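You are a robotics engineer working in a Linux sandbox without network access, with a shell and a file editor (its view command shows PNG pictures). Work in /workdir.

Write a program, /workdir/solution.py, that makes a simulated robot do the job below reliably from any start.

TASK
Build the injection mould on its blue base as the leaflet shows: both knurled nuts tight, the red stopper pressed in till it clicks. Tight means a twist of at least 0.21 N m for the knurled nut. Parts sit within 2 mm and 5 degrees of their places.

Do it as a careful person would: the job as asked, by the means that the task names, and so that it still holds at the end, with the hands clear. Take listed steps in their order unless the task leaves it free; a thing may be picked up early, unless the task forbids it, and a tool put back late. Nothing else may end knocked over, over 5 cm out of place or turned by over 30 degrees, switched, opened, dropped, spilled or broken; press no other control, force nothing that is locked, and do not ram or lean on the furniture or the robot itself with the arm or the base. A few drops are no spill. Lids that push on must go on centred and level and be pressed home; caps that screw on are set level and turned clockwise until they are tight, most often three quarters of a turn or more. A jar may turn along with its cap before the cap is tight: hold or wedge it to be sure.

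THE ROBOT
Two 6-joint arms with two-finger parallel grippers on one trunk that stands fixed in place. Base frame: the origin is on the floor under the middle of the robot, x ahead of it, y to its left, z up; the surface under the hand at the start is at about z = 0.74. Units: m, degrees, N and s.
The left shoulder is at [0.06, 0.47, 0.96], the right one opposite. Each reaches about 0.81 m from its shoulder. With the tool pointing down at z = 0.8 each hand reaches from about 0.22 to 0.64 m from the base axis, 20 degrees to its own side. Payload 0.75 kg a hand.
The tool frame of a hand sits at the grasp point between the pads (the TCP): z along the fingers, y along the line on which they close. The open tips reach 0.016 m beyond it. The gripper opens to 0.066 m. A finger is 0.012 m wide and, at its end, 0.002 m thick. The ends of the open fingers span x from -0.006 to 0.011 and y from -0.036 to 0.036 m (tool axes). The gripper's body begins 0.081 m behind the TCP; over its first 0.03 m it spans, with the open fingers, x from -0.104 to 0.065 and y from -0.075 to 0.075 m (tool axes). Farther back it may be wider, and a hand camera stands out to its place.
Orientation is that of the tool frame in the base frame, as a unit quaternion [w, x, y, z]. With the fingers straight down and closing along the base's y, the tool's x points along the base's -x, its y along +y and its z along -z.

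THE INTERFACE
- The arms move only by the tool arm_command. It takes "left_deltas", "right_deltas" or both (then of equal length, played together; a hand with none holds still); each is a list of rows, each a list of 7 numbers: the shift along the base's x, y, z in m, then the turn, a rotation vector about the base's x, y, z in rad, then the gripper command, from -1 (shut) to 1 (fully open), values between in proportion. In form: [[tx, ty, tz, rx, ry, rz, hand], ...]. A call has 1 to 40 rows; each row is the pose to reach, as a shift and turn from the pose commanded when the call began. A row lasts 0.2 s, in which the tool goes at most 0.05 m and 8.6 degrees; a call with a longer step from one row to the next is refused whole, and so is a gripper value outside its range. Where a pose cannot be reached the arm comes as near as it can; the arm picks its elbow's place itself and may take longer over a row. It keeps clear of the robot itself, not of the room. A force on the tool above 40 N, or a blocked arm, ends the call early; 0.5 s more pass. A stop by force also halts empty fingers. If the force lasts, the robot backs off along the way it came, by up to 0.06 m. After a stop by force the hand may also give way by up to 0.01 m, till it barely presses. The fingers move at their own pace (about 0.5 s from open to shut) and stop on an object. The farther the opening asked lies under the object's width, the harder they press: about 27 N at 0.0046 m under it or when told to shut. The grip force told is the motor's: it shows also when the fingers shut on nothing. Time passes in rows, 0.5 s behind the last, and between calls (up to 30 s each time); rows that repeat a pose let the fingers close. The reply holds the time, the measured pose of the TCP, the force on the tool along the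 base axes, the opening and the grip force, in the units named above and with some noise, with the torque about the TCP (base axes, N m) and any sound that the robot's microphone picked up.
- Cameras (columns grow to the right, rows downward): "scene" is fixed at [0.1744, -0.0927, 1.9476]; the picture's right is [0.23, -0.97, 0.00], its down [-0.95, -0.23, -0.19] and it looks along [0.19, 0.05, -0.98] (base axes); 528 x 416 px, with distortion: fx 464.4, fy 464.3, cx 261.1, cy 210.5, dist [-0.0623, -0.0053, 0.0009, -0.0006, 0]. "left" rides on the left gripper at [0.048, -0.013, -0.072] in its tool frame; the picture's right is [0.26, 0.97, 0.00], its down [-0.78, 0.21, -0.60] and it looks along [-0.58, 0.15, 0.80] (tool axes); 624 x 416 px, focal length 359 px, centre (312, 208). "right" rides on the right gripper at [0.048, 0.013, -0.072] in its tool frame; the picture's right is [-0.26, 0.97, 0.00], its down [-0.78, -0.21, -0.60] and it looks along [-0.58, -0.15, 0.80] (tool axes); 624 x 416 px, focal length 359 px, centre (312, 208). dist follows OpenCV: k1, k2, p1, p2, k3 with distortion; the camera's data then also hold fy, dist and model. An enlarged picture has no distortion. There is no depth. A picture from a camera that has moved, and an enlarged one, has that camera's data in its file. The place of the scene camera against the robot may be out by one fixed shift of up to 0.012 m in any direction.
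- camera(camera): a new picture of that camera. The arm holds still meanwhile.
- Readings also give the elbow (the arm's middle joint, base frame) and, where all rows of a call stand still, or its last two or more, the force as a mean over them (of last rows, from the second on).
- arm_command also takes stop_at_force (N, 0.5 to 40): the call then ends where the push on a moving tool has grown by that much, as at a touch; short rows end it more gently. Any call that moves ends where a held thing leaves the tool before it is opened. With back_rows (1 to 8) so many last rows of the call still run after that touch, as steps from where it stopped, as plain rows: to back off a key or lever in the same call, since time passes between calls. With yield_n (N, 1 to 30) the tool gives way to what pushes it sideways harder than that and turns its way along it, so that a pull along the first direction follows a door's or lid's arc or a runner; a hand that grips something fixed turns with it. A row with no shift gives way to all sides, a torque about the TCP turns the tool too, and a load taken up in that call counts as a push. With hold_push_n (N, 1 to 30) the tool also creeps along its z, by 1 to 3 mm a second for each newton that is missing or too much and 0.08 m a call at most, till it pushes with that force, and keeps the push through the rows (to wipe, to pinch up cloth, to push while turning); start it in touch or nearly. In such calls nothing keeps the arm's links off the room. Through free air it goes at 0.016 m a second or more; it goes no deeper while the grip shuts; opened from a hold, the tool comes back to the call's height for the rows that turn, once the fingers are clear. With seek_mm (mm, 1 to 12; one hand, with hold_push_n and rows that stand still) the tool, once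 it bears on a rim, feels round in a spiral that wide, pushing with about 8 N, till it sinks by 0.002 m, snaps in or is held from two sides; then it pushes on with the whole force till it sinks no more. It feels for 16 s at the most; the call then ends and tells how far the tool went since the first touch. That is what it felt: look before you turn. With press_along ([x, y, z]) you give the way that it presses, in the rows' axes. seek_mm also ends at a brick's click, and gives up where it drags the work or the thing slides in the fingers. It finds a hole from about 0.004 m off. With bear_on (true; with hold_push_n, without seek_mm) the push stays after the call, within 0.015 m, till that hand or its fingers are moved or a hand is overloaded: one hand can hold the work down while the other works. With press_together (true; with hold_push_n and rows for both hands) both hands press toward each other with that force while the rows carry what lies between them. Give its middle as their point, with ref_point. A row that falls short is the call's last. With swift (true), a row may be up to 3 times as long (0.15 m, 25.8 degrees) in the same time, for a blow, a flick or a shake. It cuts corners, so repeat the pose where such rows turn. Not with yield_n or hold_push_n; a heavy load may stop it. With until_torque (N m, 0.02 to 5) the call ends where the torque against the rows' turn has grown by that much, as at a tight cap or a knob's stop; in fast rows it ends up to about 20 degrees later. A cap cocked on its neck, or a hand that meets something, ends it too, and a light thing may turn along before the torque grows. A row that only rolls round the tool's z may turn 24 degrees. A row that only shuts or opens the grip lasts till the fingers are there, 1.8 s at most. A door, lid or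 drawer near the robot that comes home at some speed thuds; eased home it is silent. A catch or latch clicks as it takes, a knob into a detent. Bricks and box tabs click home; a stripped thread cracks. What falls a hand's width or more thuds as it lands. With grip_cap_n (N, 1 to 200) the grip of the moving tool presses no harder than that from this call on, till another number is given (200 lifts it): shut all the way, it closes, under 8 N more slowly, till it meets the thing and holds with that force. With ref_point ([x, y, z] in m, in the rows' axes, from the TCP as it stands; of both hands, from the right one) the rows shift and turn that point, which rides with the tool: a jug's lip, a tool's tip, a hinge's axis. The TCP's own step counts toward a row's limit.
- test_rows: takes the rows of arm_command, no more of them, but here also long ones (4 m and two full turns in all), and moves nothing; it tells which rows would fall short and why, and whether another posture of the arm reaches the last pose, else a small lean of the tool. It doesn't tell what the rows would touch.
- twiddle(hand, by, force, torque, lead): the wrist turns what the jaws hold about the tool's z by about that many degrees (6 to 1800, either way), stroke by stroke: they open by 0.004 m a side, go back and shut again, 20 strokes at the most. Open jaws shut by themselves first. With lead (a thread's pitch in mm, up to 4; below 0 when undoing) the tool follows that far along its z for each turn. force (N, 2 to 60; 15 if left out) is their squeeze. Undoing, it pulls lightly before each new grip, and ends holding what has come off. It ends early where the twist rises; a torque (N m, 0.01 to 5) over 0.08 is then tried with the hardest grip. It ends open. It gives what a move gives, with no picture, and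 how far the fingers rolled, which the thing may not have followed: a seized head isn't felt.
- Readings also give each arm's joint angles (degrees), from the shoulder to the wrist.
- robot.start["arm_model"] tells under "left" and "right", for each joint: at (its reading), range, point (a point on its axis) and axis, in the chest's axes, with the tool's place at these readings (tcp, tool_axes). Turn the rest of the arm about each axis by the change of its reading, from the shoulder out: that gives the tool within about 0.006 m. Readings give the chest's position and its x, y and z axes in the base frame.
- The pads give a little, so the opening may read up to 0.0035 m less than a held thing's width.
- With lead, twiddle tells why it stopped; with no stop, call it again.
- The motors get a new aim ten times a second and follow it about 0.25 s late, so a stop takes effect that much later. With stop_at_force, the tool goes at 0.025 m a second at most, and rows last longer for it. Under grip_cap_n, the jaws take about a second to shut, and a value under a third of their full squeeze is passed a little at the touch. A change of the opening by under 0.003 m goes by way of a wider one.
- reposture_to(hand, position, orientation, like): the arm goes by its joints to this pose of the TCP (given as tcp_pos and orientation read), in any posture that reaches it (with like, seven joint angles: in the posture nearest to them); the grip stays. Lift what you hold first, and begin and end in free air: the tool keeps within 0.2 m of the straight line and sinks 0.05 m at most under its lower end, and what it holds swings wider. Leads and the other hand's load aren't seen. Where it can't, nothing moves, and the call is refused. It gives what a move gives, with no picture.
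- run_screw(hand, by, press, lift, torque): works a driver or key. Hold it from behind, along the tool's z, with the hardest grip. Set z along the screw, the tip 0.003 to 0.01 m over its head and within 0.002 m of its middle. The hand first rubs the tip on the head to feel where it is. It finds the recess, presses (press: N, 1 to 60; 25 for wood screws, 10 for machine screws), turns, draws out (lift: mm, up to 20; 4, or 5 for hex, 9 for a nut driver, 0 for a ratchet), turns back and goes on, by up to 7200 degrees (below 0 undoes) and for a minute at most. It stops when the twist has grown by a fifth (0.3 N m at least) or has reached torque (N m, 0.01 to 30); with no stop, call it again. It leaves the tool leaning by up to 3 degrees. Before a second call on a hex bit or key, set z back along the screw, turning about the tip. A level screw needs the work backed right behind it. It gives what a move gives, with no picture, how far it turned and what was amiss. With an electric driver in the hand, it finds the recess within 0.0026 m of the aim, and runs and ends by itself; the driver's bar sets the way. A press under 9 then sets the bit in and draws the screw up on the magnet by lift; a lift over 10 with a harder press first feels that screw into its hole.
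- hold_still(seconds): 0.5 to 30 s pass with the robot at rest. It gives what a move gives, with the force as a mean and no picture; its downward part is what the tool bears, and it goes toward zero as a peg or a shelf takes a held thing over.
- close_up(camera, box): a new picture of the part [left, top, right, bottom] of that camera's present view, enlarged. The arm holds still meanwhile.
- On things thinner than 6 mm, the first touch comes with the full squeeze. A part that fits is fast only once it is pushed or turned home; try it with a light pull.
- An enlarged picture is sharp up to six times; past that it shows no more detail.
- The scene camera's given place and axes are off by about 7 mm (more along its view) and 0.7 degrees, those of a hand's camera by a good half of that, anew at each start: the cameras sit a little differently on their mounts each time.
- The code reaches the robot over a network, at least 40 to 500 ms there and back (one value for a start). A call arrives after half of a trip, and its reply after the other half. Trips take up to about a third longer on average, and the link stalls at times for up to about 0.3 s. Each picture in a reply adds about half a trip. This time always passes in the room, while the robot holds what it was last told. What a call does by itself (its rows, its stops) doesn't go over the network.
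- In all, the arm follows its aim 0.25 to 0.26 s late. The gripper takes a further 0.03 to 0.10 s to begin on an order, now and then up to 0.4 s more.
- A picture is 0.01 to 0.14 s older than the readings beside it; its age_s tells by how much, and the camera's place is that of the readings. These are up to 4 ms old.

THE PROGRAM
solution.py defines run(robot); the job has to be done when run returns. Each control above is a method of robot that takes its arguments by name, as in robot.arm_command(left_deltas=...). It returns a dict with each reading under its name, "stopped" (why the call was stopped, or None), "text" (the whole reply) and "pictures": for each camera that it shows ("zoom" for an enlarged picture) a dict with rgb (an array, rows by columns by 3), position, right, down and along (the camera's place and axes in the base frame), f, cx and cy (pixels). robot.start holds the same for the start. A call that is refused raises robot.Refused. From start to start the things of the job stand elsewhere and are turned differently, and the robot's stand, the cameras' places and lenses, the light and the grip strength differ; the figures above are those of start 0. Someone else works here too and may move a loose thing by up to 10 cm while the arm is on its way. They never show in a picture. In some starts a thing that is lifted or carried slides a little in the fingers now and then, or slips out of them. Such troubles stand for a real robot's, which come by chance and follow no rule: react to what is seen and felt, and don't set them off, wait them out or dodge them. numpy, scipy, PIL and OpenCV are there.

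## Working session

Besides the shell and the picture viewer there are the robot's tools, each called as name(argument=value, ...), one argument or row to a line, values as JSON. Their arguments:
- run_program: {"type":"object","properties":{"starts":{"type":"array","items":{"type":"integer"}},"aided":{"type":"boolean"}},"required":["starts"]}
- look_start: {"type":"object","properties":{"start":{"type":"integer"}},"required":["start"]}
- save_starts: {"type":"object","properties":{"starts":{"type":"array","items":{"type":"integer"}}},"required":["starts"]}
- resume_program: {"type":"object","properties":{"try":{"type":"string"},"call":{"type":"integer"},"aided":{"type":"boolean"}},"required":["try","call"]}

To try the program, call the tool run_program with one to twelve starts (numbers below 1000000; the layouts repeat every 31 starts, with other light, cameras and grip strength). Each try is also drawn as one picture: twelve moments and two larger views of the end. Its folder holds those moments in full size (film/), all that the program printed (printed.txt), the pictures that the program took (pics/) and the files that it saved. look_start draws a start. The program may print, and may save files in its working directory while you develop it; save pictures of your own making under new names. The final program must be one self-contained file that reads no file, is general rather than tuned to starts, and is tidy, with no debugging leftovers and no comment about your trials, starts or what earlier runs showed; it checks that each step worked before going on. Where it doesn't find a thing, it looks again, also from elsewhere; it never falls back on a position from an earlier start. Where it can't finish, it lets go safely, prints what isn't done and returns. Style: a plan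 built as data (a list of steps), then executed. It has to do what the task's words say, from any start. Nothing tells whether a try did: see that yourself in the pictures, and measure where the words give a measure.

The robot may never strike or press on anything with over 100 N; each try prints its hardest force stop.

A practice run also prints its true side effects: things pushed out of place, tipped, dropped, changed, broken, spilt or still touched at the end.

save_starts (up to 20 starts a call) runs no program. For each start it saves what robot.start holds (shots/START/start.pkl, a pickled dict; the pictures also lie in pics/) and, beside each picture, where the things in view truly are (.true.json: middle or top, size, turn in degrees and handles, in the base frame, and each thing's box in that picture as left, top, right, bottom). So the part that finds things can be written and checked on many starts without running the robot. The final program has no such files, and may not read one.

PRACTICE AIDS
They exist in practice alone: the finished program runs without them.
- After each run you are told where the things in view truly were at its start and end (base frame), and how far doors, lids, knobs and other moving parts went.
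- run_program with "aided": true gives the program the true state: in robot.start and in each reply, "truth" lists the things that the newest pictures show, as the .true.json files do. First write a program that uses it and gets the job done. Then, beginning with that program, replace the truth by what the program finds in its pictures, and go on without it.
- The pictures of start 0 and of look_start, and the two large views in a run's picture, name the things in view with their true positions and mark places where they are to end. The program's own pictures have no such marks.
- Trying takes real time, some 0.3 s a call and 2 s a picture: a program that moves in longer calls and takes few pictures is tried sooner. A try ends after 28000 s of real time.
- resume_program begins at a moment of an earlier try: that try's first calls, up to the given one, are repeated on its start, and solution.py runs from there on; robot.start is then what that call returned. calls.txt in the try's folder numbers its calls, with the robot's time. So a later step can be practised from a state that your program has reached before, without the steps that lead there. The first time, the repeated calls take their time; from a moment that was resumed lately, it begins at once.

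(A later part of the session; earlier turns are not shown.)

```bash
cd /workdir && cat src/g_find.py src/h_arm.py
```

```text
# ---------------------------------------------------------------- finding parts

# Log ratios of red to green and of green to blue, against the table's.
HUES = {"blue": (-0.3, -0.47), "red": (0.81, 0.08), "orange": (0.47, 0.34), "yellow": (0.17, 0.58), "green": (-0.57, 0.39)}


class Relief:
    """The height of the highest thing over each square of a grid on the table."""

    STEP, CORNER, CELLS = 1.5 * MM, np.array([0.0, -0.8]), (700, 1100)

    def __init__(self, things):
        self.heights = np.full(self.CELLS, TABLE, np.float32)
        solids = [carry(frame, corners) for shape, frame in things for corners in shape.solids()]
        for corners in sorted(solids, key=lambda c: c[:, 2].max()):
            fill(self.heights, ((corners[:, :2] - self.CORNER) / self.STEP)[:, ::-1], float(corners[:, 2].max()))
        self.grown = {0: self.heights}

    def under(self, points, margin=0):
        """The greatest height within margin (mm) of each point."""
        if margin not in self.grown:
            self.grown[margin] = cv2.dilate(self.heights, disc(2 * round(margin * MM / self.STEP) + 1))
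        cells = np.clip(((points[..., :2] - self.CORNER) / self.STEP + 0.5).astype(int), 0, np.subtract(self.CELLS, 1))
        return self.grown[margin][cells[..., 0], cells[..., 1]]

    def clearance(self, frames, points, margin):
        """How far the points, carried by each of the frames, could sink before they touch."""
        points = points @ np.swapaxes(frames[..., :3, :3], -1, -2) + frames[..., None, :3, 3]
        return (points[..., 2] - self.under(points, margin)).min(-1)


def disc(across):
    return cv2.getStructuringElement(cv2.MORPH_ELLIPSE, (int(across) // 2 * 2 + 1,) * 2)


def painted(view, paint):
    """Which pixels have that paint."""
    if paint not in view.masks:
        table, trays = view.backdrop
        red, green, blue = cv2.split(np.log((cv2.blur(view.tone, (3, 3)) - 15) / (table - 15)).astype(np.float32))
        a, b, light = red - green, green - blue, (red + green + blue) / 3
        scale = view.focal * MM / (view.eye[2] - TABLE + 0.03)
        if paint in HUES:
            x, y = np.divide(HUES[paint], norm(HUES[paint]) ** 2)
            mask = (a * x + b * y > 0.45) & (np.abs(b * x - a * y) < 0.3 * (a * x + b * y)) & ((paint != "green") | (b > 0.235))
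        elif paint == "black":
            mask = (light < -0.45) & (np.abs(b) < 0.14) & (a < 0.12) & (a > np.where(light < -1.1, -0.36, -0.12))
        else:
            sharp = (cv2.morphologyEx(light, cv2.MORPH_GRADIENT, disc(3)) > 0.07).astype(np.uint8)
            apart = cv2.morphologyEx(sharp, cv2.MORPH_CLOSE, disc(9 * scale)) | view.silhouette(trays, np.eye(4))
            mask = (np.abs(a + 0.02) < 0.13) & (np.abs(b + 0.03) < 0.1) & (light > -1.0) & ((apart > 0) | (cv2.blur(b, (5, 5)) < -0.028))
        view.masks[paint] = cv2.morphologyEx(mask.astype(np.uint8), cv2.MORPH_OPEN, disc(max(3, (6 if paint == "steel" else 2) * scale)))
    return view.masks[paint]


class Search:
    """Looks through some views for parts, other than the things that are known already."""

    def __init__(self, views, bench, floors, known, decoys=()):
        self.views, self.screens, self.decoys = views, [], decoys
        self.open = [view.free.copy() for view in views]
        local = np.stack(np.mgrid[-0.23:0.34:0.002, -0.52:0.68:0.002, 0:1], -1)[:, :, 0]
        self.allowed = on_table(local, -0.003)
        self.floor = carry(bench, local)
        self.floor[..., 2] = Relief(floors).under(self.floor)
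        self.floors = floors
        for shape, frame in known:
            self.explain(shape, frame)

    def explain(self, shape, frame):
        self.screens.append((shape, frame))
        for view, mask in zip(self.views, self.open):
            mask[cv2.dilate(view.silhouette(shape, frame), np.ones((5, 5), np.uint8)) > 0] = 0

    def candidates(self, kind, height, count):
        """The places where the views agree most on a patch of the part's paint."""
        points = self.floor + Z * height
        votes, seen = np.zeros((2, *points.shape[:2]), np.float32)
        for view, mask in zip(self.views, self.open):
            pixels = view.pixels(points)
            valid = view.holds(pixels) * view.sample(mask, pixels)
            votes += valid * view.sample(painted(view, kind.paint), pixels)
            seen += valid
        share, spread = self.allowed * votes / (seen + 0.5), kind.size[:2].min() / 0.002 * 0.35
        merit = cv2.GaussianBlur(share, (0, 0), spread) - 0.7 * cv2.GaussianBlur(share, (0, 0), 3 * spread)
        for _ in range(count):
            best = np.unravel_index(merit.argmax(), merit.shape)
            if merit[best] < 0.06:
                return
            place = self.floor[best]
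            for _ in range(3):
                near = np.linalg.norm((self.floor - place)[..., :2], axis=2) < 0.6 * kind.size.max()
                place = np.average(self.floor[near], 0, share[near] ** 2 + 1e-6)
                merit[near] = 0
            yield place

    def best_at(self, kind, place):
        """The merit and pose of the likeliest way in which the part lies about that place."""
        views = clearest(self.views, self.open, place + 0.01 * Z, kind.size.max() / 2)
        screens = nearby(self.screens, place, kind.size.max() / 2 + 0.07)
        if not views:
            return 0.0, None
        merit, frame = likeliest_pose(kind, place, views, Relief(self.floors + screens), screens + nearby(self.floors[1:], place, 0.1))
        return merit * 0.6 ** sum(norm(frame[:3, 3] - decoy) < 0.015 for decoy in self.decoys), frame

    def find(self, kinds):
        """A pose for as many of the kinds as can be made out, with the kind and the merit of each."""
        found, wanted = [], sorted(kinds, key=KINDS.index)
        while wanted:
            rivals = [kind for kind in wanted if kind.paint == wanted[0].paint and kind.size.max() > 0.8 * wanted[0].size.max()]
            wanted = [kind for kind in wanted if kind not in rivals]
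            options = []
            heights = (0.014, 0.03) if SPRUE in rivals else (min(0.7 * rivals[0].size[2], 0.018),)
            for place in interleaved([self.candidates(rivals[0], height, len(rivals) + 4) for height in heights]):
                options += [(*self.best_at(kind, place), kind) for kind in dict.fromkeys(rivals)]
                if len(distinct(options, rivals, SURE)) == len(rivals):
                    break
            for merit, frame, kind in distinct(options, rivals, LIKELY):
                found.append((kind, frame, merit))
                self.explain(kind.shape, frame)
        return found


SURE, LIKELY = 0.55, 0.32


def nearby(things, place, radius):
    return [(shape, frame) for shape, frame in things
            if ((carry(frame, np.vstack(shape.solids())) - place) @ spokes(16).T).min(0).max() < radius]


def interleaved(sources):
    """The places from each source in turn, leaving out those that came up before."""
    given = []
    for place in itertools.chain(*itertools.zip_longest(*sources)):
        if place is not None and all(norm(place - other) > 0.005 for other in given):
            given.append(place)
            yield place


def distinct(options, kinds, least):
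    """The best options, one for each of the kinds and no two at one place."""
    chosen, kinds = [], list(kinds)
    for merit, frame, kind in sorted(options, key=lambda option: -option[0]):
        if merit > least and kind in kinds and all(norm(frame[:3, 3] - other[:3, 3]) > 0.9 * kind.size[:2].min() for _, other, _ in chosen):
            chosen.append((merit, frame, kind))
            kinds.remove(kind)
    return chosen


def clearest(views, masks, place, radius, count=4):
    """The views that show most of what lies around a place, and show it largest."""
    def worth(k):
        pixels = views[k].pixels(place + radius * np.vstack([spokes(8), 0.4 * spokes(8)]))[None]
        shown = np.mean(views[k].holds(pixels) * views[k].sample(masks[k], pixels))
        return (shown - 0.3) * (views[k].focal / norm(views[k].eye - place)) ** 0.5
    return [views[k] for k in sorted(range(len(views)), key=worth, reverse=True)[:count] if worth(k) > 0]


def overlap(kind, frame, views):
    """How well the part's silhouettes and the patches of its paint cover each other."""
    both = either = 0
    for view in views:
        inside = view.silhouette(kind.shape, frame)
        rim = 2 * int(0.005 * view.focal / norm(view.eye - frame[:3, 3])) + 1
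        paint = painted(view, kind.paint) & cv2.dilate(inside, np.ones((rim, rim), np.uint8))
        both += cv2.countNonZero(inside & paint & view.free)
        either += cv2.countNonZero((inside | paint) & view.free)
    return both / max(either, 1)


def poised(kind, frame, relief):
    """Whether a part at that pose rests on what lies under it, without sinking into it."""
    points = carry(frame, kind.points)
    inner = carry(frame, kind.points * (1 - 0.005 / kind.size))
    touching = points[points[:, 2] < relief.under(points, 2) + 0.0025] - frame[:3, 3]
    sunk = np.mean(inner[:, 2] < relief.under(inner) - 0.001)
    return len(touching) > 0 and sunk < 0.02 and (touching @ spokes(12).T).max(0).min() > -0.002


def merit_of(kind, found, views, relief):
    covered = min(1, overlap(kind, found.frame, views) / (0.8 if kind.paint in HUES else 0.5))
    return found.score * (0.3 + 0.7 * covered) * (1 if poised(kind, found.frame, relief) else 0.82)


def lies(kind):
    """The turns in which a part may rest on a level face, in groups, upright first."""
    yaws = [rot(Z * angle * DEG) for angle in range(0, 180, 20 if kind.plate else 30)]
    upright = [np.eye(3)] if kind.round else yaws
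    yield upright
    if not kind.plate:
        tips = [Y * 90] + ([] if kind.reversible else [-Y * 90]) + ([] if kind.round else [X * 90])
        yield [yaw @ rot(tip * DEG) for tip in tips for yaw in yaws]
        if not kind.reversible:
            yield [turn @ rot(np.pi * X) for turn in upright]


def likeliest_pose(kind, place, views, relief, screens):
    scale = np.mean([view.focal / norm(view.eye - place) for view in views])
    wide = int(np.clip(0.2 * kind.size.max() * scale, 8, 30))

    def settled(guesses, prior):
        rough = sorted((fit(kind.shape, guess, views[:3], prior, None, screens, (wide, wide * 2 // 3)) for guess in guesses), key=lambda f: -f.score)
        fine = [fit(kind.shape, f.frame, views, prior, None, screens, (wide * 2 // 3, 5, 3)) for f in rough[:2 + len(rough) // 6]]
        return max(((merit_of(kind, f, views, relief), f.frame) for f in fine), key=lambda option: option[0])

    levels = np.unique(relief.under(place + np.vstack([0 * X, spokes(12)]) * (kind.size.max() / 2 + 0.004)))
    options = []
    for rank, turns in enumerate(lies(kind)):
        if all(merit < 0.7 for merit, _ in options):
            merit, frame = settled([kind.resting(turn, np.r_[place[:2], level]) for turn in turns
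                                    for level in ([relief.under(place)] if kind.plate else levels)], stiffness(30, 30, 0.7, 1, 1, 40))
            options.append((merit - 0.03 * rank, frame))
    if max(merit for merit, _ in options) > 0.15 and (len(levels) > 1 or all(merit < 0.6 for merit, _ in options)):
        guesses = [frame for _, frame in options[:1 if kind.plate else 2]]
        if not kind.plate:
            guesses += [kind.resting(rot(way * (35 if kind.round else 25) * DEG) @ frame[:3, :3], np.r_[place[:2], levels[0]])
                        for frame in guesses[:1 if kind.round else 2] for way in spokes(8)]
        merit, frame = settled(guesses, stiffness(30, 30, 5, 25, 25, 40))
        options.append((merit - 0.03, frame))
    return max(options, key=lambda option: option[0])


# ---------------------------------------------------------------- moving an arm

OPEN = 66 * MM
ROW = (47 * MM, 8.2 * DEG)  # how far the tool may shift and turn in one row


class Trouble(Exception):
    """A step did not go as planned."""


class Arm:
    """Moves an arm along paths of joint readings, leading its soft joints by their droop and friction."""

    SPRINGS = np.array([43, 265, 227, 78, 37, 10.4])                 # N m for each radian that a joint lies off its aim
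    FRICTION = np.array([0.32, 0.13, 0.44, 0.11, 0.08, 0.31]) * DEG  # how far a joint trails its aim
    BINDING = np.array([0, 0.108, 0, 0, 0, 0]) * DEG                 # and how much farther for each N m on it
    BORNE = np.array([0, 0.21, 0.41, 0, 0.7, 0])                     # the share of the links' weight that causes no droop

    def __init__(self, robot, hand):
        self.robot, self.hand, self.sight = robot, hand, Sight(robot.start, hand)
        self.linkage = self.sight.linkage
        self.rest = pose(hand_turn(0), self.linkage.shoulder + [0.2, 0, 0.07])
        self.partner, self.opening, self.heard = None, OPEN, ""
        self.held, self.grip, self.girth = None, None, None  # the kind of part in the hand, its pose in the tool's frame, its width
        self.read(robot.start)
        self.origin = self.tool[:3, 3]  # where the last move began

    @property
    def load(self):
        return self.held.mass if self.held else 0.0

    @property
    def tool(self):
        return self.sight.tool(self.q, self.load)

    @property
    def carried(self):
        return self.tool @ self.grip

    @property
    def cargo(self):
        """Points on the held part, in the tool's frame."""
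        return carry(self.grip, self.held.points[::2]) if self.held else np.zeros((0, 3))

    def angles(self, tool):
        return self.sight.readings_for(tool, self.load)

    def read(self, reply, aim=None):
        """Takes in the reply to a move. One that was stopped leaves both arms adrift: their aims are only roughly known."""
        self.reply, self.q, self.width = reply, self.linkage.read(reply, self.hand), reply[self.hand + "_grip_width"]
        self.aim, self.adrift = (self.q, True) if aim is None or reply["stopped"] else (aim, self.adrift)
        if aim is not None and reply["stopped"]:
            self.partner.read(reply)
        self.heard += "".join(line for line in reply.get("text", "").splitlines() if line.startswith("heard"))

    def reposture(self, q):
        """Goes there by the joints, after which the commanded pose is known."""
        tool, side = self.linkage.tool(q), self.linkage.side
        self.read(self.robot.reposture_to(
            hand=self.hand, position=tool[:3, 3].tolist(), orientation=np.roll(Rotation.from_matrix(tool[:3, :3]).as_quat(), 1).tolist(),
            like=np.insert(q * [side, 1, 1, side, 1, side] / DEG, 2, 0).tolist()))
        self.aim, self.adrift = q, False

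    def lead(self, path):
        """The aims that make the joints pass through the readings of the path, and a last one to settle on."""
        aims = []
        for step, q in zip(np.diff([self.q, *path], axis=0).round(6), path):
            torques = self.linkage.torques(q, self.load) - self.BORNE * self.linkage.torques(q)
            aims.append(q + (self.FRICTION + self.BINDING * np.abs(torques)) * np.sign(step) - torques / self.SPRINGS)
        return aims + aims[-1:]

    def follow(self, path):
        self.origin = self.tool[:3, 3]
        drive({self: self.lead(path)})
        note("    follow", self.hand, len(path), "miss", (gap(self.linkage.tool(self.q), self.linkage.tool(path[-1]))[:3] / MM).round(1), (self.q - path[-1]) / DEG, "F", self.reply[self.hand + "_ft_force"], "w %.1f" % (self.width / MM), self.reply.get("heard", ""))
        if self.has_lost():
            raise Trouble(f"the {self.held.name} slipped out of the fingers")

    def has_lost(self):
        return self.held is not None and self.width < max(0.5 * self.girth, self.girth - 6 * MM)

    def line(self, start, end):
        """The readings along the straight way between two poses."""
        return np.array([self.angles(nudge(start, share * gap(end, start))) for share in np.linspace(0, 1, 9)])

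    def glide(self, goal, speed=0.5):
        """Goes straight to a pose. Sticky joints that need hardly move are left at rest, and the wrist makes up for them."""
        path = self.line(self.tool, goal)
        idle = np.abs(path - self.q).max(0) < np.array([0.13, 0.1, 0.4, 0, 0, 0.25]) * DEG
        weighted = np.sqrt(stiffness(0.1, 0.1, 0.3, 1, 1, 1)) @ self.linkage.jacobian(path[-1])
        path[:, ~idle] += (path - self.q)[:, idle] @ (np.linalg.pinv(weighted[:, ~idle]) @ weighted[:, idle]).T
        path[:, idle] = self.q[idle]
        self.follow(self.timed(path, speed))

    def bring(self, frame, speed=0.5):
        """Takes the held part straight to a pose."""
        self.glide(frame @ inv(self.grip), speed)

    def settle(self, goal, tolerance, reach=0.0):
        """Aims at a pose again and again until the tool, and what is within reach of it, lies over its place."""
        for slack in np.linspace(1, 1.6, 14):
            self.glide(goal, 0.3)
            miss = gap(self.tool, goal)
            if norm(miss[:2]) + 0.7 * reach * abs(miss[5]) < slack * tolerance:
                break
        note("   settled", slack, miss / np.repeat([MM, DEG], 3))

    def rise(self, height):
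        self.glide(shift(height * Z) @ self.tool)
        self.moor()

    def moor(self):
        if self.adrift:
            self.reposture(self.lead([self.q])[0])

    def timed(self, path, speed=1.0):
        """Spreads rows along a path so that the tool starts and stops gently."""
        tools = [self.linkage.tool(q) for q in path]
        steps = np.array([gap(a, b) for a, b in zip(tools[1:], tools)])
        efforts = np.max([np.linalg.norm(steps[:, :3], axis=1) / ((0.03 if self.held else 0.036) * speed),
                          np.linalg.norm(steps[:, 3:], axis=1) / (7 * DEG * speed), np.abs(np.diff(path, axis=0))[:, :3].max(1) / (7 * DEG)], 0)
        passed = np.r_[0, np.cumsum(efforts + 1e-6)]
        for count in itertools.count(1):
            rows = np.arange(count)
            paces = np.minimum(np.minimum(0.3 * (rows + 1), 0.06 * (count - rows) ** 2), 1)
            if paces.sum() >= passed[-1]:
                return list(np.transpose([np.interp(np.cumsum(paces) / paces.sum(), passed / passed[-1], joint) for joint in np.transpose(path)]))

    def bear_down(self, force):
        """Presses straight down with about that force (N) on what the tool rests on."""
        give = self.linkage.jacobian(self.q).T @ [0, 0, -force, 0, 0, 0] / self.SPRINGS
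        self.follow([self.q + share * give for share in np.linspace(0, 1, 3 + int(force / 2))[1:]])

    def roll(self, angle, pace, **limit):
        """Turns the last joint alone to that reading, by at most pace a row; tells whether it was stopped on the way."""
        axis, way = self.linkage.tool(self.aim)[:3, 2], angle - self.aim[5]
        rows = [self.row(np.r_[0, 0, 0, turn * axis]) for turn in np.linspace(0, way, int(abs(way) / pace) + 2)[1:]]
        self.read(self.robot.arm_command(**{self.hand + "_deltas": rows}, **limit), np.r_[self.aim[:5], angle])
        note("    roll %d" % (angle / DEG), "at %.1f" % (self.q[5] / DEG), self.reply[self.hand + "_moment"], self.reply[self.hand + "_ft_force"], "w %.1f" % (self.width / MM), self.tool[:3, 3] / MM, self.reply["stopped"], self.heard)
        return bool(self.reply["stopped"])

    def twist(self, torque):
        """Strains the wrist clockwise against what the fingers hold, and eases off; tells whether it bore that torque."""
        borne = False
        for _ in range(12):
            if not borne and self.q[5] < self.linkage.limits[5, 1] - 8 * DEG:
                self.roll(self.q[5] + 1.35 * torque / self.SPRINGS[5], DEG)
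                borne = self.reply[self.hand + "_moment"][2] > torque
        self.roll(self.q[5], 2 * DEG)
        return borne

    def row(self, way):
        return [*way.round(7).tolist(), float(2 * self.opening / OPEN - 1)]

    def set_jaws(self, opening):
        if self.opening != min(opening, OPEN):
            self.opening = min(opening, OPEN)
            drive({self: [self.aim]})

    def shoot(self, box=None):
        if box is None:
            return Shot(self.robot.camera(camera=self.hand)["pictures"][self.hand], self.q, self.width)
        return Shot(self.robot.close_up(camera=self.hand, box=[int(edge) for edge in box])["pictures"]["zoom"], self.q, self.width)

    def look(self, box=None):
        return self.sight.view(self.shoot(box), self.load)


def both_arms(robot):
    left, right = Arm(robot, "left"), Arm(robot, "right")
    left.partner, right.partner = right, left
    return [left, right]


def drive(aims):
    """Plays equally many aims of one arm or both, in as many calls as it takes."""
    arms, moments = list(aims), []
    for before, after in itertools.pairwise(np.array([[arm.aim for arm in arms], *zip(*aims.values())])):
        steps = np.array([gap(arm.linkage.tool(b), arm.linkage.tool(a)) for arm, a, b in zip(arms, before, after)])
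        rows = int((np.linalg.norm(steps.reshape(-1, 2, 3), axis=2) / ROW).max()) + 1
        moments += list(np.linspace(before, after, rows + 1)[1:])
    while moments:
        ways = np.array([[gap(arm.linkage.tool(aim), arm.linkage.tool(arm.aim)) for arm, aim in zip(arms, moment)] for moment in moments[:40]])
        count = np.argmax(np.r_[np.linalg.norm(ways[..., 3:], axis=2).max(1) > 150 * DEG, True])
        reply = arms[0].robot.arm_command(**{arm.hand + "_deltas": [arm.row(way) for way in ways[:count, k]] for k, arm in enumerate(arms)})
        for arm, aim in zip(arms, moments[count - 1]):
            arm.read(reply, aim)
        if reply["stopped"]:
            raise Trouble("the arm was stopped: " + reply["stopped"])
        moments = moments[count:]
```

```bash
cd /workdir && cat src/i_plan.py src/j_scene.py src/k_steps.py
```

```text
# ---------------------------------------------------------------- planning grasps and ways

PLAY = 10 * MM     # how much wider than a part the fingers open for it
REGRASP = 2.5      # the cost of putting a part down and taking it up again
NEVER = 1e3        # the cost of what cannot be done

Grasps = namedtuple("Grasps", "poses girths costs")
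Station = namedtuple("Station", "frames rise cost lean", defaults=[62 * DEG])  # equal poses of a part, how far it must rise from there
Move = namedtuple("Move", "arm girth pick target frame")  # the tool's pose at the pick; the next station, and the part's pose there


def box_skin(ranges, step):
    grid = np.stack(np.meshgrid(*[np.linspace(a, b, int((b - a) / step) + 2) for a, b in ranges]), -1).reshape(-1, len(ranges))
    return grid[np.isclose(grid[:, :, None], ranges).any((1, 2))]


@functools.lru_cache(None)
def body_points(side):
    """Points on the gripper behind its fingers: rail, camera and its stalk, motor, bracket and wrist."""
    camera = side * 14.5 + np.array([-13, 13])
    boxes = (((-24, 18), (-77, 77), (-100, -72)), ((40, 66), camera, (-93, -67)), ((18, 40), camera / 2, (-95, -76)),
             ((-42, 15), (-25, 25), (-140, -87)), ((-125, -60), (-35, 35), (-150, -97)), ((-60, 35), (-40, 40), (-230, -140)))
    return np.vstack([box_skin(box, 10 if box[2][1] > -90 else 14) for box in boxes]) * MM


@functools.lru_cache(None)
def finger_points(girth):
    """Points on the space that the fingers sweep as they close on a part."""
    sections, points = np.vstack([FINGER, (-75, -22, 18, 8, 30)])[::-1], []
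    for z in (*range(16, -10, -3), *range(-12, -75, -7)):
        back, front, inner, outer = (np.interp(z, sections[:, 0], column) for column in sections.T[1:])
        ring = box_skin(((back, front), (girth / 2 / MM + inner + 1, (girth + PLAY) / 2 / MM + outer)), 6)
        points += [np.c_[ring * [1, side], np.full(len(ring), z)] for side in (-1, 1)]
    return np.vstack(points) * MM


def grasp(point, lean, behind=4 * MM, pad=TIP[0]):
    """The tool's pose with the point between its pads, that far behind their tips."""
    return pose(hand_turn(0, lean), point) @ shift((-pad, 0, behind - TIP[2]))


@functools.lru_cache(None)
def grasps_of(kind):
    """The ways to hold a part across its y axis, a spacer block across its x axis too, and a short round part by its ends."""
    bottom, top = kind.shape.rods[-1][3:] if kind.round else np.array([-0.5, 0.5]) * kind.size[2]
    sides = [(0, 2 * kind.shape.rods[-1][2] if kind.round else kind.size[1])] + [(90, kind.size[0])] * (kind is SPACER)
    leans = np.arange(-45, 46, 5) if kind.plate else np.arange(-180, 180, 5)
    depths = [(depth, behind) for depth, behind in ((3, 2), (3.5, 3.5), (5.5, 4), (8, 2), (8, 6), (10, 4), (11, 6.5), (20, 4))
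              if depth * MM < 0.56 * (top - bottom)]
    asides = (0, -8, 8, -16, 16, -22, 22) if kind.plate else (0,)
    found = []
    for (turn, girth), lean, (depth, behind), aside in itertools.product(sides, leans, depths, asides):
        point = (aside * MM, 0, top - depth * MM if abs(lean) <= 90 else bottom + depth * MM)
        found.append((pose(rot(Z * turn * DEG)) @ grasp(point, lean * DEG, behind * MM, 0 if kind is NUT else TIP[0]), round(girth, 4),
                      8 / (depth + behind) + abs(aside) * (0.01 + 0.15 * kind.mass) + 0.3 * (girth > 0.03)))
    if kind.round and 0.015 < kind.size[2] < 0.04:
        found.append((pose(rot(X * 90 * DEG)) @ grasp(0 * X, 0, 3 * MM), round(kind.size[2], 4), 1.5))
    return Grasps(*map(np.array, zip(*found)))


def tool_costs(arm, tools, girths, rise, relief=None, most=62 * DEG):
    """How awkward each of these poses of the tool is for the arm, and, given the relief, how tight."""
    linkage = arm.linkage
    q = linkage.angles(tools) - linkage.errors[:6]
    slack = np.minimum(linkage.slack(tools), linkage.slack(shift(Z * rise) @ tools))
    lean, skewed = np.arccos(np.clip(-tools[..., 2, 2], -1, 1)), np.abs(tools[..., 2, 1])
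    spare = np.minimum(q - linkage.limits[:, 0], linkage.limits[:, 1] - q)
    possible = (spare > np.array([8, 1, 8, 70, 8, 10]) * DEG).all(-1) & (q[..., 4] > 14 * DEG)
    possible &= (slack > 0.006) & (lean < most) & (skewed < 0.5)
    cramped = 0.012 / np.maximum(linkage.slack(tools), 0.006) + 4 * np.maximum(30 * DEG - q[..., 4], 0) + 15 * np.maximum(4 * DEG - spare[..., 1], 0)
    costs = np.where(possible, 0.6 * lean + 3 * skewed + cramped + 0.12 * np.abs(q[..., 5]), NEVER)
    for girth in np.unique(girths) if relief else ():
        chosen = possible & (girths == girth)
        for points, margin, least, cost in ((finger_points(girth), 1.5, 0.7 * MM, NEVER), (body_points(linkage.side), 4, 3 * MM, NEVER),
                                            (finger_points(girth), 6, 0, 0.6), (body_points(linkage.side), 12, 8 * MM, 0.5)):
            costs[chosen] += cost * (relief.clearance(tools[chosen], points, margin) < least)
            chosen &= costs < NEVER
    return costs


def route(arms, kind, stations, goals, relief):
    """The first move on the cheapest way of a part from the first station to one of the goals, or None."""
    grasps = grasps_of(kind)

    def rate(station, relief=None):
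        tools = (station.frames[:, None] @ kind.spins).reshape(-1, 1, 4, 4) @ grasps.poses
        return tools, np.array([tool_costs(arm, tools, grasps.girths, station.rise, relief, station.lean) for arm in arms]) + (grasps.costs + station.cost) / 2

    checked = {0: rate(stations[0], relief)}
    costs = np.array([(checked.get(k) or rate(station))[1].min(1).ravel() for k, station in enumerate(stations)])
    while True:
        totals, ways, options = np.r_[0, np.full(len(stations) - 1, NEVER)], [[0]] * len(stations), []
        for _ in range(4):
            taken = totals[:, None] + costs
            brought = taken.min(0) + costs + REGRASP
            totals, ways = brought.min(1), [ways[before] + [k] for k, before in enumerate(taken.argmin(0)[brought.argmin(1)])]
            options += [(totals[goal], ways[goal]) for goal in goals]
        total, way = min(options, default=(NEVER, []))
        if total >= NEVER:
            return None
        if all(k in checked for k in way):
            arm, index = divmod((costs[0] + costs[way[1]]).argmin(), len(grasps.costs))
            pick, place = (tools[own[arm, :, index].argmin(), index] for tools, own in (checked[0], checked[way[1]]))
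            note("  route", kind.name, way, total, arms[arm].hand, "lean %d %d" % tuple(angle_between(t[:3, 2], -Z) / DEG for t in (pick, place)), "slack %d %d" % tuple(arms[arm].linkage.slack(t) / MM for t in (pick, place)), "roll %d %d" % tuple(arms[arm].angles(t)[5] / DEG for t in (pick, place)), "tip", carry(grasps.poses[index], [0.0025, 0, 0.016]) / MM, "checked", len(checked), len(stations))
            return Move(arms[arm], grasps.girths[index], pick, way[1], place @ inv(pick) @ stations[0].frames[0])
        for k in set(way) - set(checked):
            checked[k] = rate(stations[k], relief)
            costs[k] = checked[k][1].min(1).ravel()


def cheapest_pose(arm, stations, relief):
    """The best pose at one of the stations for the part as the arm holds it now, or None."""
    options = [(NEVER, None)]
    for station in stations:
        frames = (station.frames[:, None, None] @ arm.held.flips[:, None] @ arm.held.spins).reshape(-1, 4, 4)
        costs = tool_costs(arm, shift(3 * MM * Z) @ frames @ inv(arm.grip), arm.girth, station.rise, relief, station.lean + 3 * DEG)
        options.append((costs.min() + station.cost, frames[costs.argmin()]))
    return min(options, key=lambda option: option[0])[1]


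def dragged(frame, point, step, count):
    """The poses of a plate as a point of it is drawn on by so many equal steps."""
    frames = [frame]
    for _ in range(count):
        lever = frames[-1][:3, :3] @ point * [1, 1, 0]
        frames.append(shift(step) @ about(carry(frames[-1], point), np.cross(lever, step) / (0.039 ** 2 + lever @ lever)) @ frames[-1])
    return np.array(frames)


def drag_for(arms, kind, frame, bench, relief):
    """How shut fingers in a hole can draw a plate to where it can be grasped: the arm, its two poses, and the plate's new pose."""
    grasps = grasps_of(kind)
    handy = grasps.poses[grasps.costs < grasps.costs.min() + 0.4]

    def ease(frame, relief=None):
        tools = (frame @ kind.spins[:, None] @ handy).reshape(-1, 4, 4)
        return min(tool_costs(arm, tools, grasps.girths[0], 0.03, relief, 22 * DEG).min() for arm in arms)

    options, floor = [], TABLE + (10 if frame[2, 3] - kind.size[2] / 2 > TABLE + 2 * MM else 2) * MM
    for x, way in itertools.product(kind.hooks, spokes(24)):
        hole = np.array([x * MM, 0, np.sign(frame[2, 2]) * (kind.size[2] / 2 - 6 * MM)])
        frames = dragged(frame, hole, 0.01 * way, 12)
        fouled = [np.sum(relief.under(carry(end, kind.points), 5) > floor) for end in frames]
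        for count, end in enumerate(frames[1:], 1):
            if fouled[count] > 0.9 * fouled[count - 1] or not on_table(carry(inv(bench), end[:3, 3]), 0.022):
                break
            uneven = np.ptp(relief.under(end[:3, 3] + 0.015 * spokes(8))) > MM or relief.under(end[:3, 3]) != relief.under(frame[:3, 3])
            flat = kind.resting(level(end)[:3, :3], np.r_[end[:2, 3], relief.under(end[:3, 3])])
            options.append((ease(flat) + 0.03 * count + uneven + 0.01 * fouled[count], flat, carry(frame, hole), carry(end, hole) + 0.006 * way))
    turns = np.array([pose(hand_turn(yaw * DEG, lean * DEG)) for yaw in range(0, 360, 15) for lean in range(0, 41, 5)]) @ shift(-TIP)
    drags = [(NEVER, None)]
    for cost, end, *places in sorted(options, key=lambda option: option[0])[:40]:
        cost += ease(end, relief) - ease(end)
        for arm in arms:
            costs = sum(tool_costs(arm, shift(place) @ turns, 0.0, 0.02, relief) for place in places) / 2
            drags.append((cost + costs.min(), (arm, *(shift(place) @ turns[costs.argmin()] for place in places), end)))
    note("  drag", len(options), min(drag[0] for drag in drags))
    return min(drags, key=lambda drag: drag[0])[1]


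def pillar_hold(arm, base, site, relief):
    """The tool's pose against the base for drawing it by the pillar on the arm's own side, or None."""
    outward = np.sign(-arm.linkage.side * base[1, 0])
    holds = np.array([pose(rot(Z * (heading(-outward * X) + yaw * DEG)), 0.058 * outward * X) @ grasp(z * Z, lean * DEG, 8 * MM)
                      for yaw in range(-70, 71, 10) for lean in range(25, 61, 5) for z in (-0.01, 0.005, 0.02, 0.035)])
    costs = tool_costs(arm, base @ holds, PILLAR + 6 * MM, 0.03, relief) + tool_costs(arm, site @ holds, PILLAR, 0.03) + 20 * holds[:, 2, 3]
    note("  hold", costs.min(), holds[costs.argmin()][:3, 2:].T.ravel())
    return holds[costs.argmin()] if costs.min() < NEVER / 2 else None


def free_stations(kind, bench, relief):
    """Places where the part could rest on the table or a tray, near either arm and between them."""
    places = np.stack(np.mgrid[0.24:0.66:0.015, -0.56:0.62:0.015, 0:1], -1).reshape(-1, 3)
    places[:, 2] = relief.under(places)
    places = places[(relief.under(places, 12) < TABLE + 0.01) & on_table(carry(inv(bench), places), 0.02 + kind.size.max() / 2)]
    crowded = sum(relief.under(places[:, None] + radius * spokes(16), 12).max(1) > TABLE + 0.06 for radius in (0.03, 0.05, 0.07))
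    stations = []
    for turn in itertools.chain(*lies(kind)):
        footprint = places[:, None] + box_skin([(-size / 2 - 0.004, size / 2 + 0.004) for size in kind.size], 0.012) @ turn.T
        lowest = relief.under(footprint).min(1) + MM
        costs = NEVER * (relief.under(footprint, 8).max(1) > lowest) + 0.7 * (relief.under(footprint, 24).max(1) > TABLE + 0.01) + 0.2 * crowded
        unsteady = kind in (SPRUE, STOPPER) and turn[2, 2] > 0.5
        for anchor in [(x, side * y) for x, y in ((0.42, 0.27), (0.36, 0.1), (0.46, 0.11), (0.42, 0.04)) for side in (-1, 1)]:
            best = (costs + 8 * np.linalg.norm((places[:, :2] - anchor) * [0.6, 1], axis=1)).argmin()
            if costs[best] < NEVER:
                stations.append(Station(kind.resting(turn, places[best])[None], 0.03, costs[best] + 1.5 * unsteady))
                costs[best] = NEVER
    return stations


def way_to(arm, goal, relief):
    """The rows that take the tool up, across just clear of all that is in the way, and down to the goal."""
    points = np.vstack([body_points(arm.linkage.side), finger_points(round(arm.width, 3)), finger_points(round(arm.opening, 3)), arm.cargo])
    shares = np.linspace(0, 1, 41)
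    direct = np.array([arm.sight.tool(q, arm.load) for q in arm.q + shares[:, None] * (arm.angles(goal) - arm.q)])
    inward = (arm.linkage.shoulder - direct[:, :3, 3]) * [1, 1, 0] * np.minimum(4 * np.minimum(shares, 1 - shares), 1)[:, None]
    options = []
    for detour in (0, 0.08, 0.16, 0.28):
        tools = direct.copy()
        tools[:, :3, 3] += detour * inward
        need = np.maximum(0.018 - relief.clearance(tools, points, 18), 0)
        lift = np.minimum(np.maximum.accumulate(need), np.maximum.accumulate(need[::-1])[::-1])
        passed = np.r_[0, np.cumsum([norm(gap(a, b) * [1, 1, 0, 0.3, 0.3, 0.3]) for a, b in zip(tools[1:], tools)])]
        lift = (lift - 0.6 * np.maximum(np.abs(passed - passed[:, None]) - 0.02, 0)).max(1)
        tools[:, 2, 3] += lift
        options.append((lift.max() + 0.25 * detour, tools))
    tools = min(options, key=lambda option: option[0])[1]
    legs = [(arm.line(arm.tool, tools[0]), 0.7), ([arm.angles(tool) for tool in tools], 1.0), (arm.line(tools[-1], goal), 0.6)]
    return [q for leg, speed in legs if np.ptp(leg, axis=0).max() > 0.2 * DEG for q in arm.timed(leg, speed)] or [arm.angles(goal)]


# ---------------------------------------------------------------- what is known of the bench

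class Part:
    """A loose part. One that was seen only just now is recognised again more readily."""

    def __init__(self, kind, frame, fresh=False):
        self.kind, self.frame, self.fresh = kind, frame, fresh


class Scene:
    """The fixed things, the mould as far as it is built, the loose parts, and those that are missing."""

    def __init__(self, bench, leaflet):
        self.bench, self.floors = bench, [(bench.trays.blocks(), np.eye(4))]
        self.fixtures = [(bench.trays.pegs(), np.eye(4)), (LEAFLET, leaflet)]
        self.base, self.placed = None, False  # the pose of the mould's base, and whether it stands within easy reach
        self.fitted = []                      # the seats that are filled
        self.loose = [Part(PIN, PIN.resting(np.eye(3), place)) for place in bench.pins]
        self.missing = [Part(kind, None) for kind in KINDS + TWINS if kind is not PIN]
        self.decoys = []                      # places where a part seemed to be but was not

    def mould(self):
        shape = Shape().join(BASE.shape, np.eye(4))
        for seat in self.fitted:
            shape.join(seat.kind.shape, seat.frame)
        return shape

    def standing(self):
        """The base's pose, set flat on the table."""
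        return BASE.resting(level(self.base)[:3, :3], np.r_[self.base[:2, 3], TABLE])

    def target(self, seat):
        return level(self.base @ seat.frame)

    def parts(self, but=None):
        """The kind and the pose of each part whose place is known."""
        built = [(BASE, np.eye(4))] + [(seat.kind, seat.frame) for seat in self.fitted]
        return ([(kind, self.base @ frame) for kind, frame in built if not self.lacks(BASE)]
                + [(part.kind, part.frame) for part in self.loose if part is not but])

    def things(self, but=None):
        return self.fixtures + [(kind.shape, frame) for kind, frame in self.parts(but)]

    def relief(self, but=None, also=()):
        return Relief(self.floors + self.things(but) + list(also))

    def seat(self, part, seat):
        self.loose.remove(part)
        self.fitted.append(seat)

    def unseat(self, kind):
        """Counts the fitted parts of a kind as loose again."""
        self.loose += [Part(kind, self.target(seat), True) for seat in self.fitted if seat.kind is kind]
        self.fitted = [seat for seat in self.fitted if seat.kind is not kind]

    def lacks(self, kind):
        return any(part.kind is kind for part in self.missing)

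    def lose(self, part):
        self.loose = [other for other in self.loose if other is not part]
        self.missing.append(part)
        self.decoys += [part.frame[:3, 3]] * part.fresh

    def search(self, views, parts, least=LIKELY):
        """Takes up those of the missing parts that the views show; they may lie on other parts."""
        paints = {part.kind.paint for part in parts}
        floors = [(kind.shape.blocks(), frame) for kind, frame in self.parts() if not kind.round and kind.paint not in paints]
        others = [(kind.shape if kind.round or kind.paint in paints else kind.shape.pegs(), frame) for kind, frame in self.parts()]
        known = self.fixtures + [(shape, frame) for shape, frame in others if shape.solids()]
        for kind, frame, merit in Search(views, self.bench.frame, self.floors + floors, known, self.decoys).find([part.kind for part in parts]):
            note("found", kind.name, frame[:3, 3] / MM, "tilt %d" % (angle_between(frame[:3, 2], Z) / DEG), merit, **(dict(view=views[-1].frame, items=[(kind.name, frame)]) if len(parts) < 3 else {}))
            if merit >= least:
                self.missing.remove(next(part for part in parts if part.kind is kind and part in self.missing))
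                if kind is BASE:
                    self.base, self.placed = BASE.like(frame, frame if self.base is None else self.base), False
                else:
                    self.loose.append(Part(kind, frame, len(parts) < 4))

    def lane(self, site):
        """The floor that the base sweeps on its way to a site, with a margin, as a tall thing."""
        corners = np.array([(x, y, z) for x, y in pair(0.104, 0.064) for z in (-0.06, -0.04)])
        return Shape().hull(np.vstack([carry(frame, corners) for frame in (self.base, site)]) / MM), np.eye(4)

    def in_lane(self, site):
        planes = self.lane(site)[0].hulls[0][1]
        planes = planes[np.abs(planes[:, 2]) < 0.5]
        return [part for part in self.loose if (carry(part.frame, part.kind.points) @ planes[:, :3].T + planes[:, 3]).max(1).min() < 0]

    def site_cost(self, arms, site):
        """How awkward it is to build at a site: the plates that go deep and both nuts need an upright hand."""
        total = 0
        for x, z, favoured, weight in ((0, 0.1, 0, 3), (-0.058, 0.145, 1, 1), (0.058, 0.145, 1, 1)):
            tool = pose(DOWN, np.r_[carry(site, x * X)[:2], TABLE + z])
            total += weight * min(0.015 / max(arm.linkage.slack(tool) - 0.004, 1e-4) + 0.7 * (k != favoured) for k, arm in enumerate(arms))
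        return total

    def best_site(self, arms):
        """Where between the trays the mould is best built; None if it does well where it stands."""
        base, corners, sites = self.standing(), np.array([(x, y, 0) for x, y in pair(0.09, 0.05)]), []
        for x, y, yaw in itertools.product(np.arange(-0.145, 0.02, 0.012), np.arange(-0.03, 0.031, 0.01), (-102, -96, -90, -84, -78)):
            local = pose(rot(Z * yaw * DEG), (x, y, base[2, 3] - TABLE))
            if off_trays(carry(local, corners)).min() > 0.009 and on_table(carry(local, corners), 0.012).all():
                sites.append(BASE.like(self.bench.frame @ local, base))
        options = [(self.site_cost(arms, site) + 0.3 + 0.15 * len(self.in_lane(site)) + norm(gap(site, base)), site)
                   for site in sorted(sites, key=lambda site: self.site_cost(arms, site))[:60]]
        return min([(self.site_cost(arms, base), None)] + options, key=lambda option: option[0])[1]


class Seat(namedtuple("Seat", "kind x z gates mates", defaults=[None])):
    """Where a part belongs (mm along the mould, and of its underside over the table), the heights at which it
    has to slip over or into something on its way down, and the kind of part whose place it must follow."""

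    @property
    def frame(self):
        return self.kind.resting(np.eye(3), np.array([self.x * MM, 0, self.z * MM + BASE.points[:, 2].min()]))

    def stations(self, base):
        """The seat, and places just over it from which a part that is well guided slides home by itself."""
        return [Station(shift(Z * short * MM) @ base @ self.frame @ self.kind.flips, (self.gates[0] + 8 - self.z - short) * MM, 0.4 * short,
                        (3 if self.kind is NUT else 62) * DEG)
                for short in (0, 3, 6, 9) if short <= max(0, self.gates[-1] - self.z - 15)]
```

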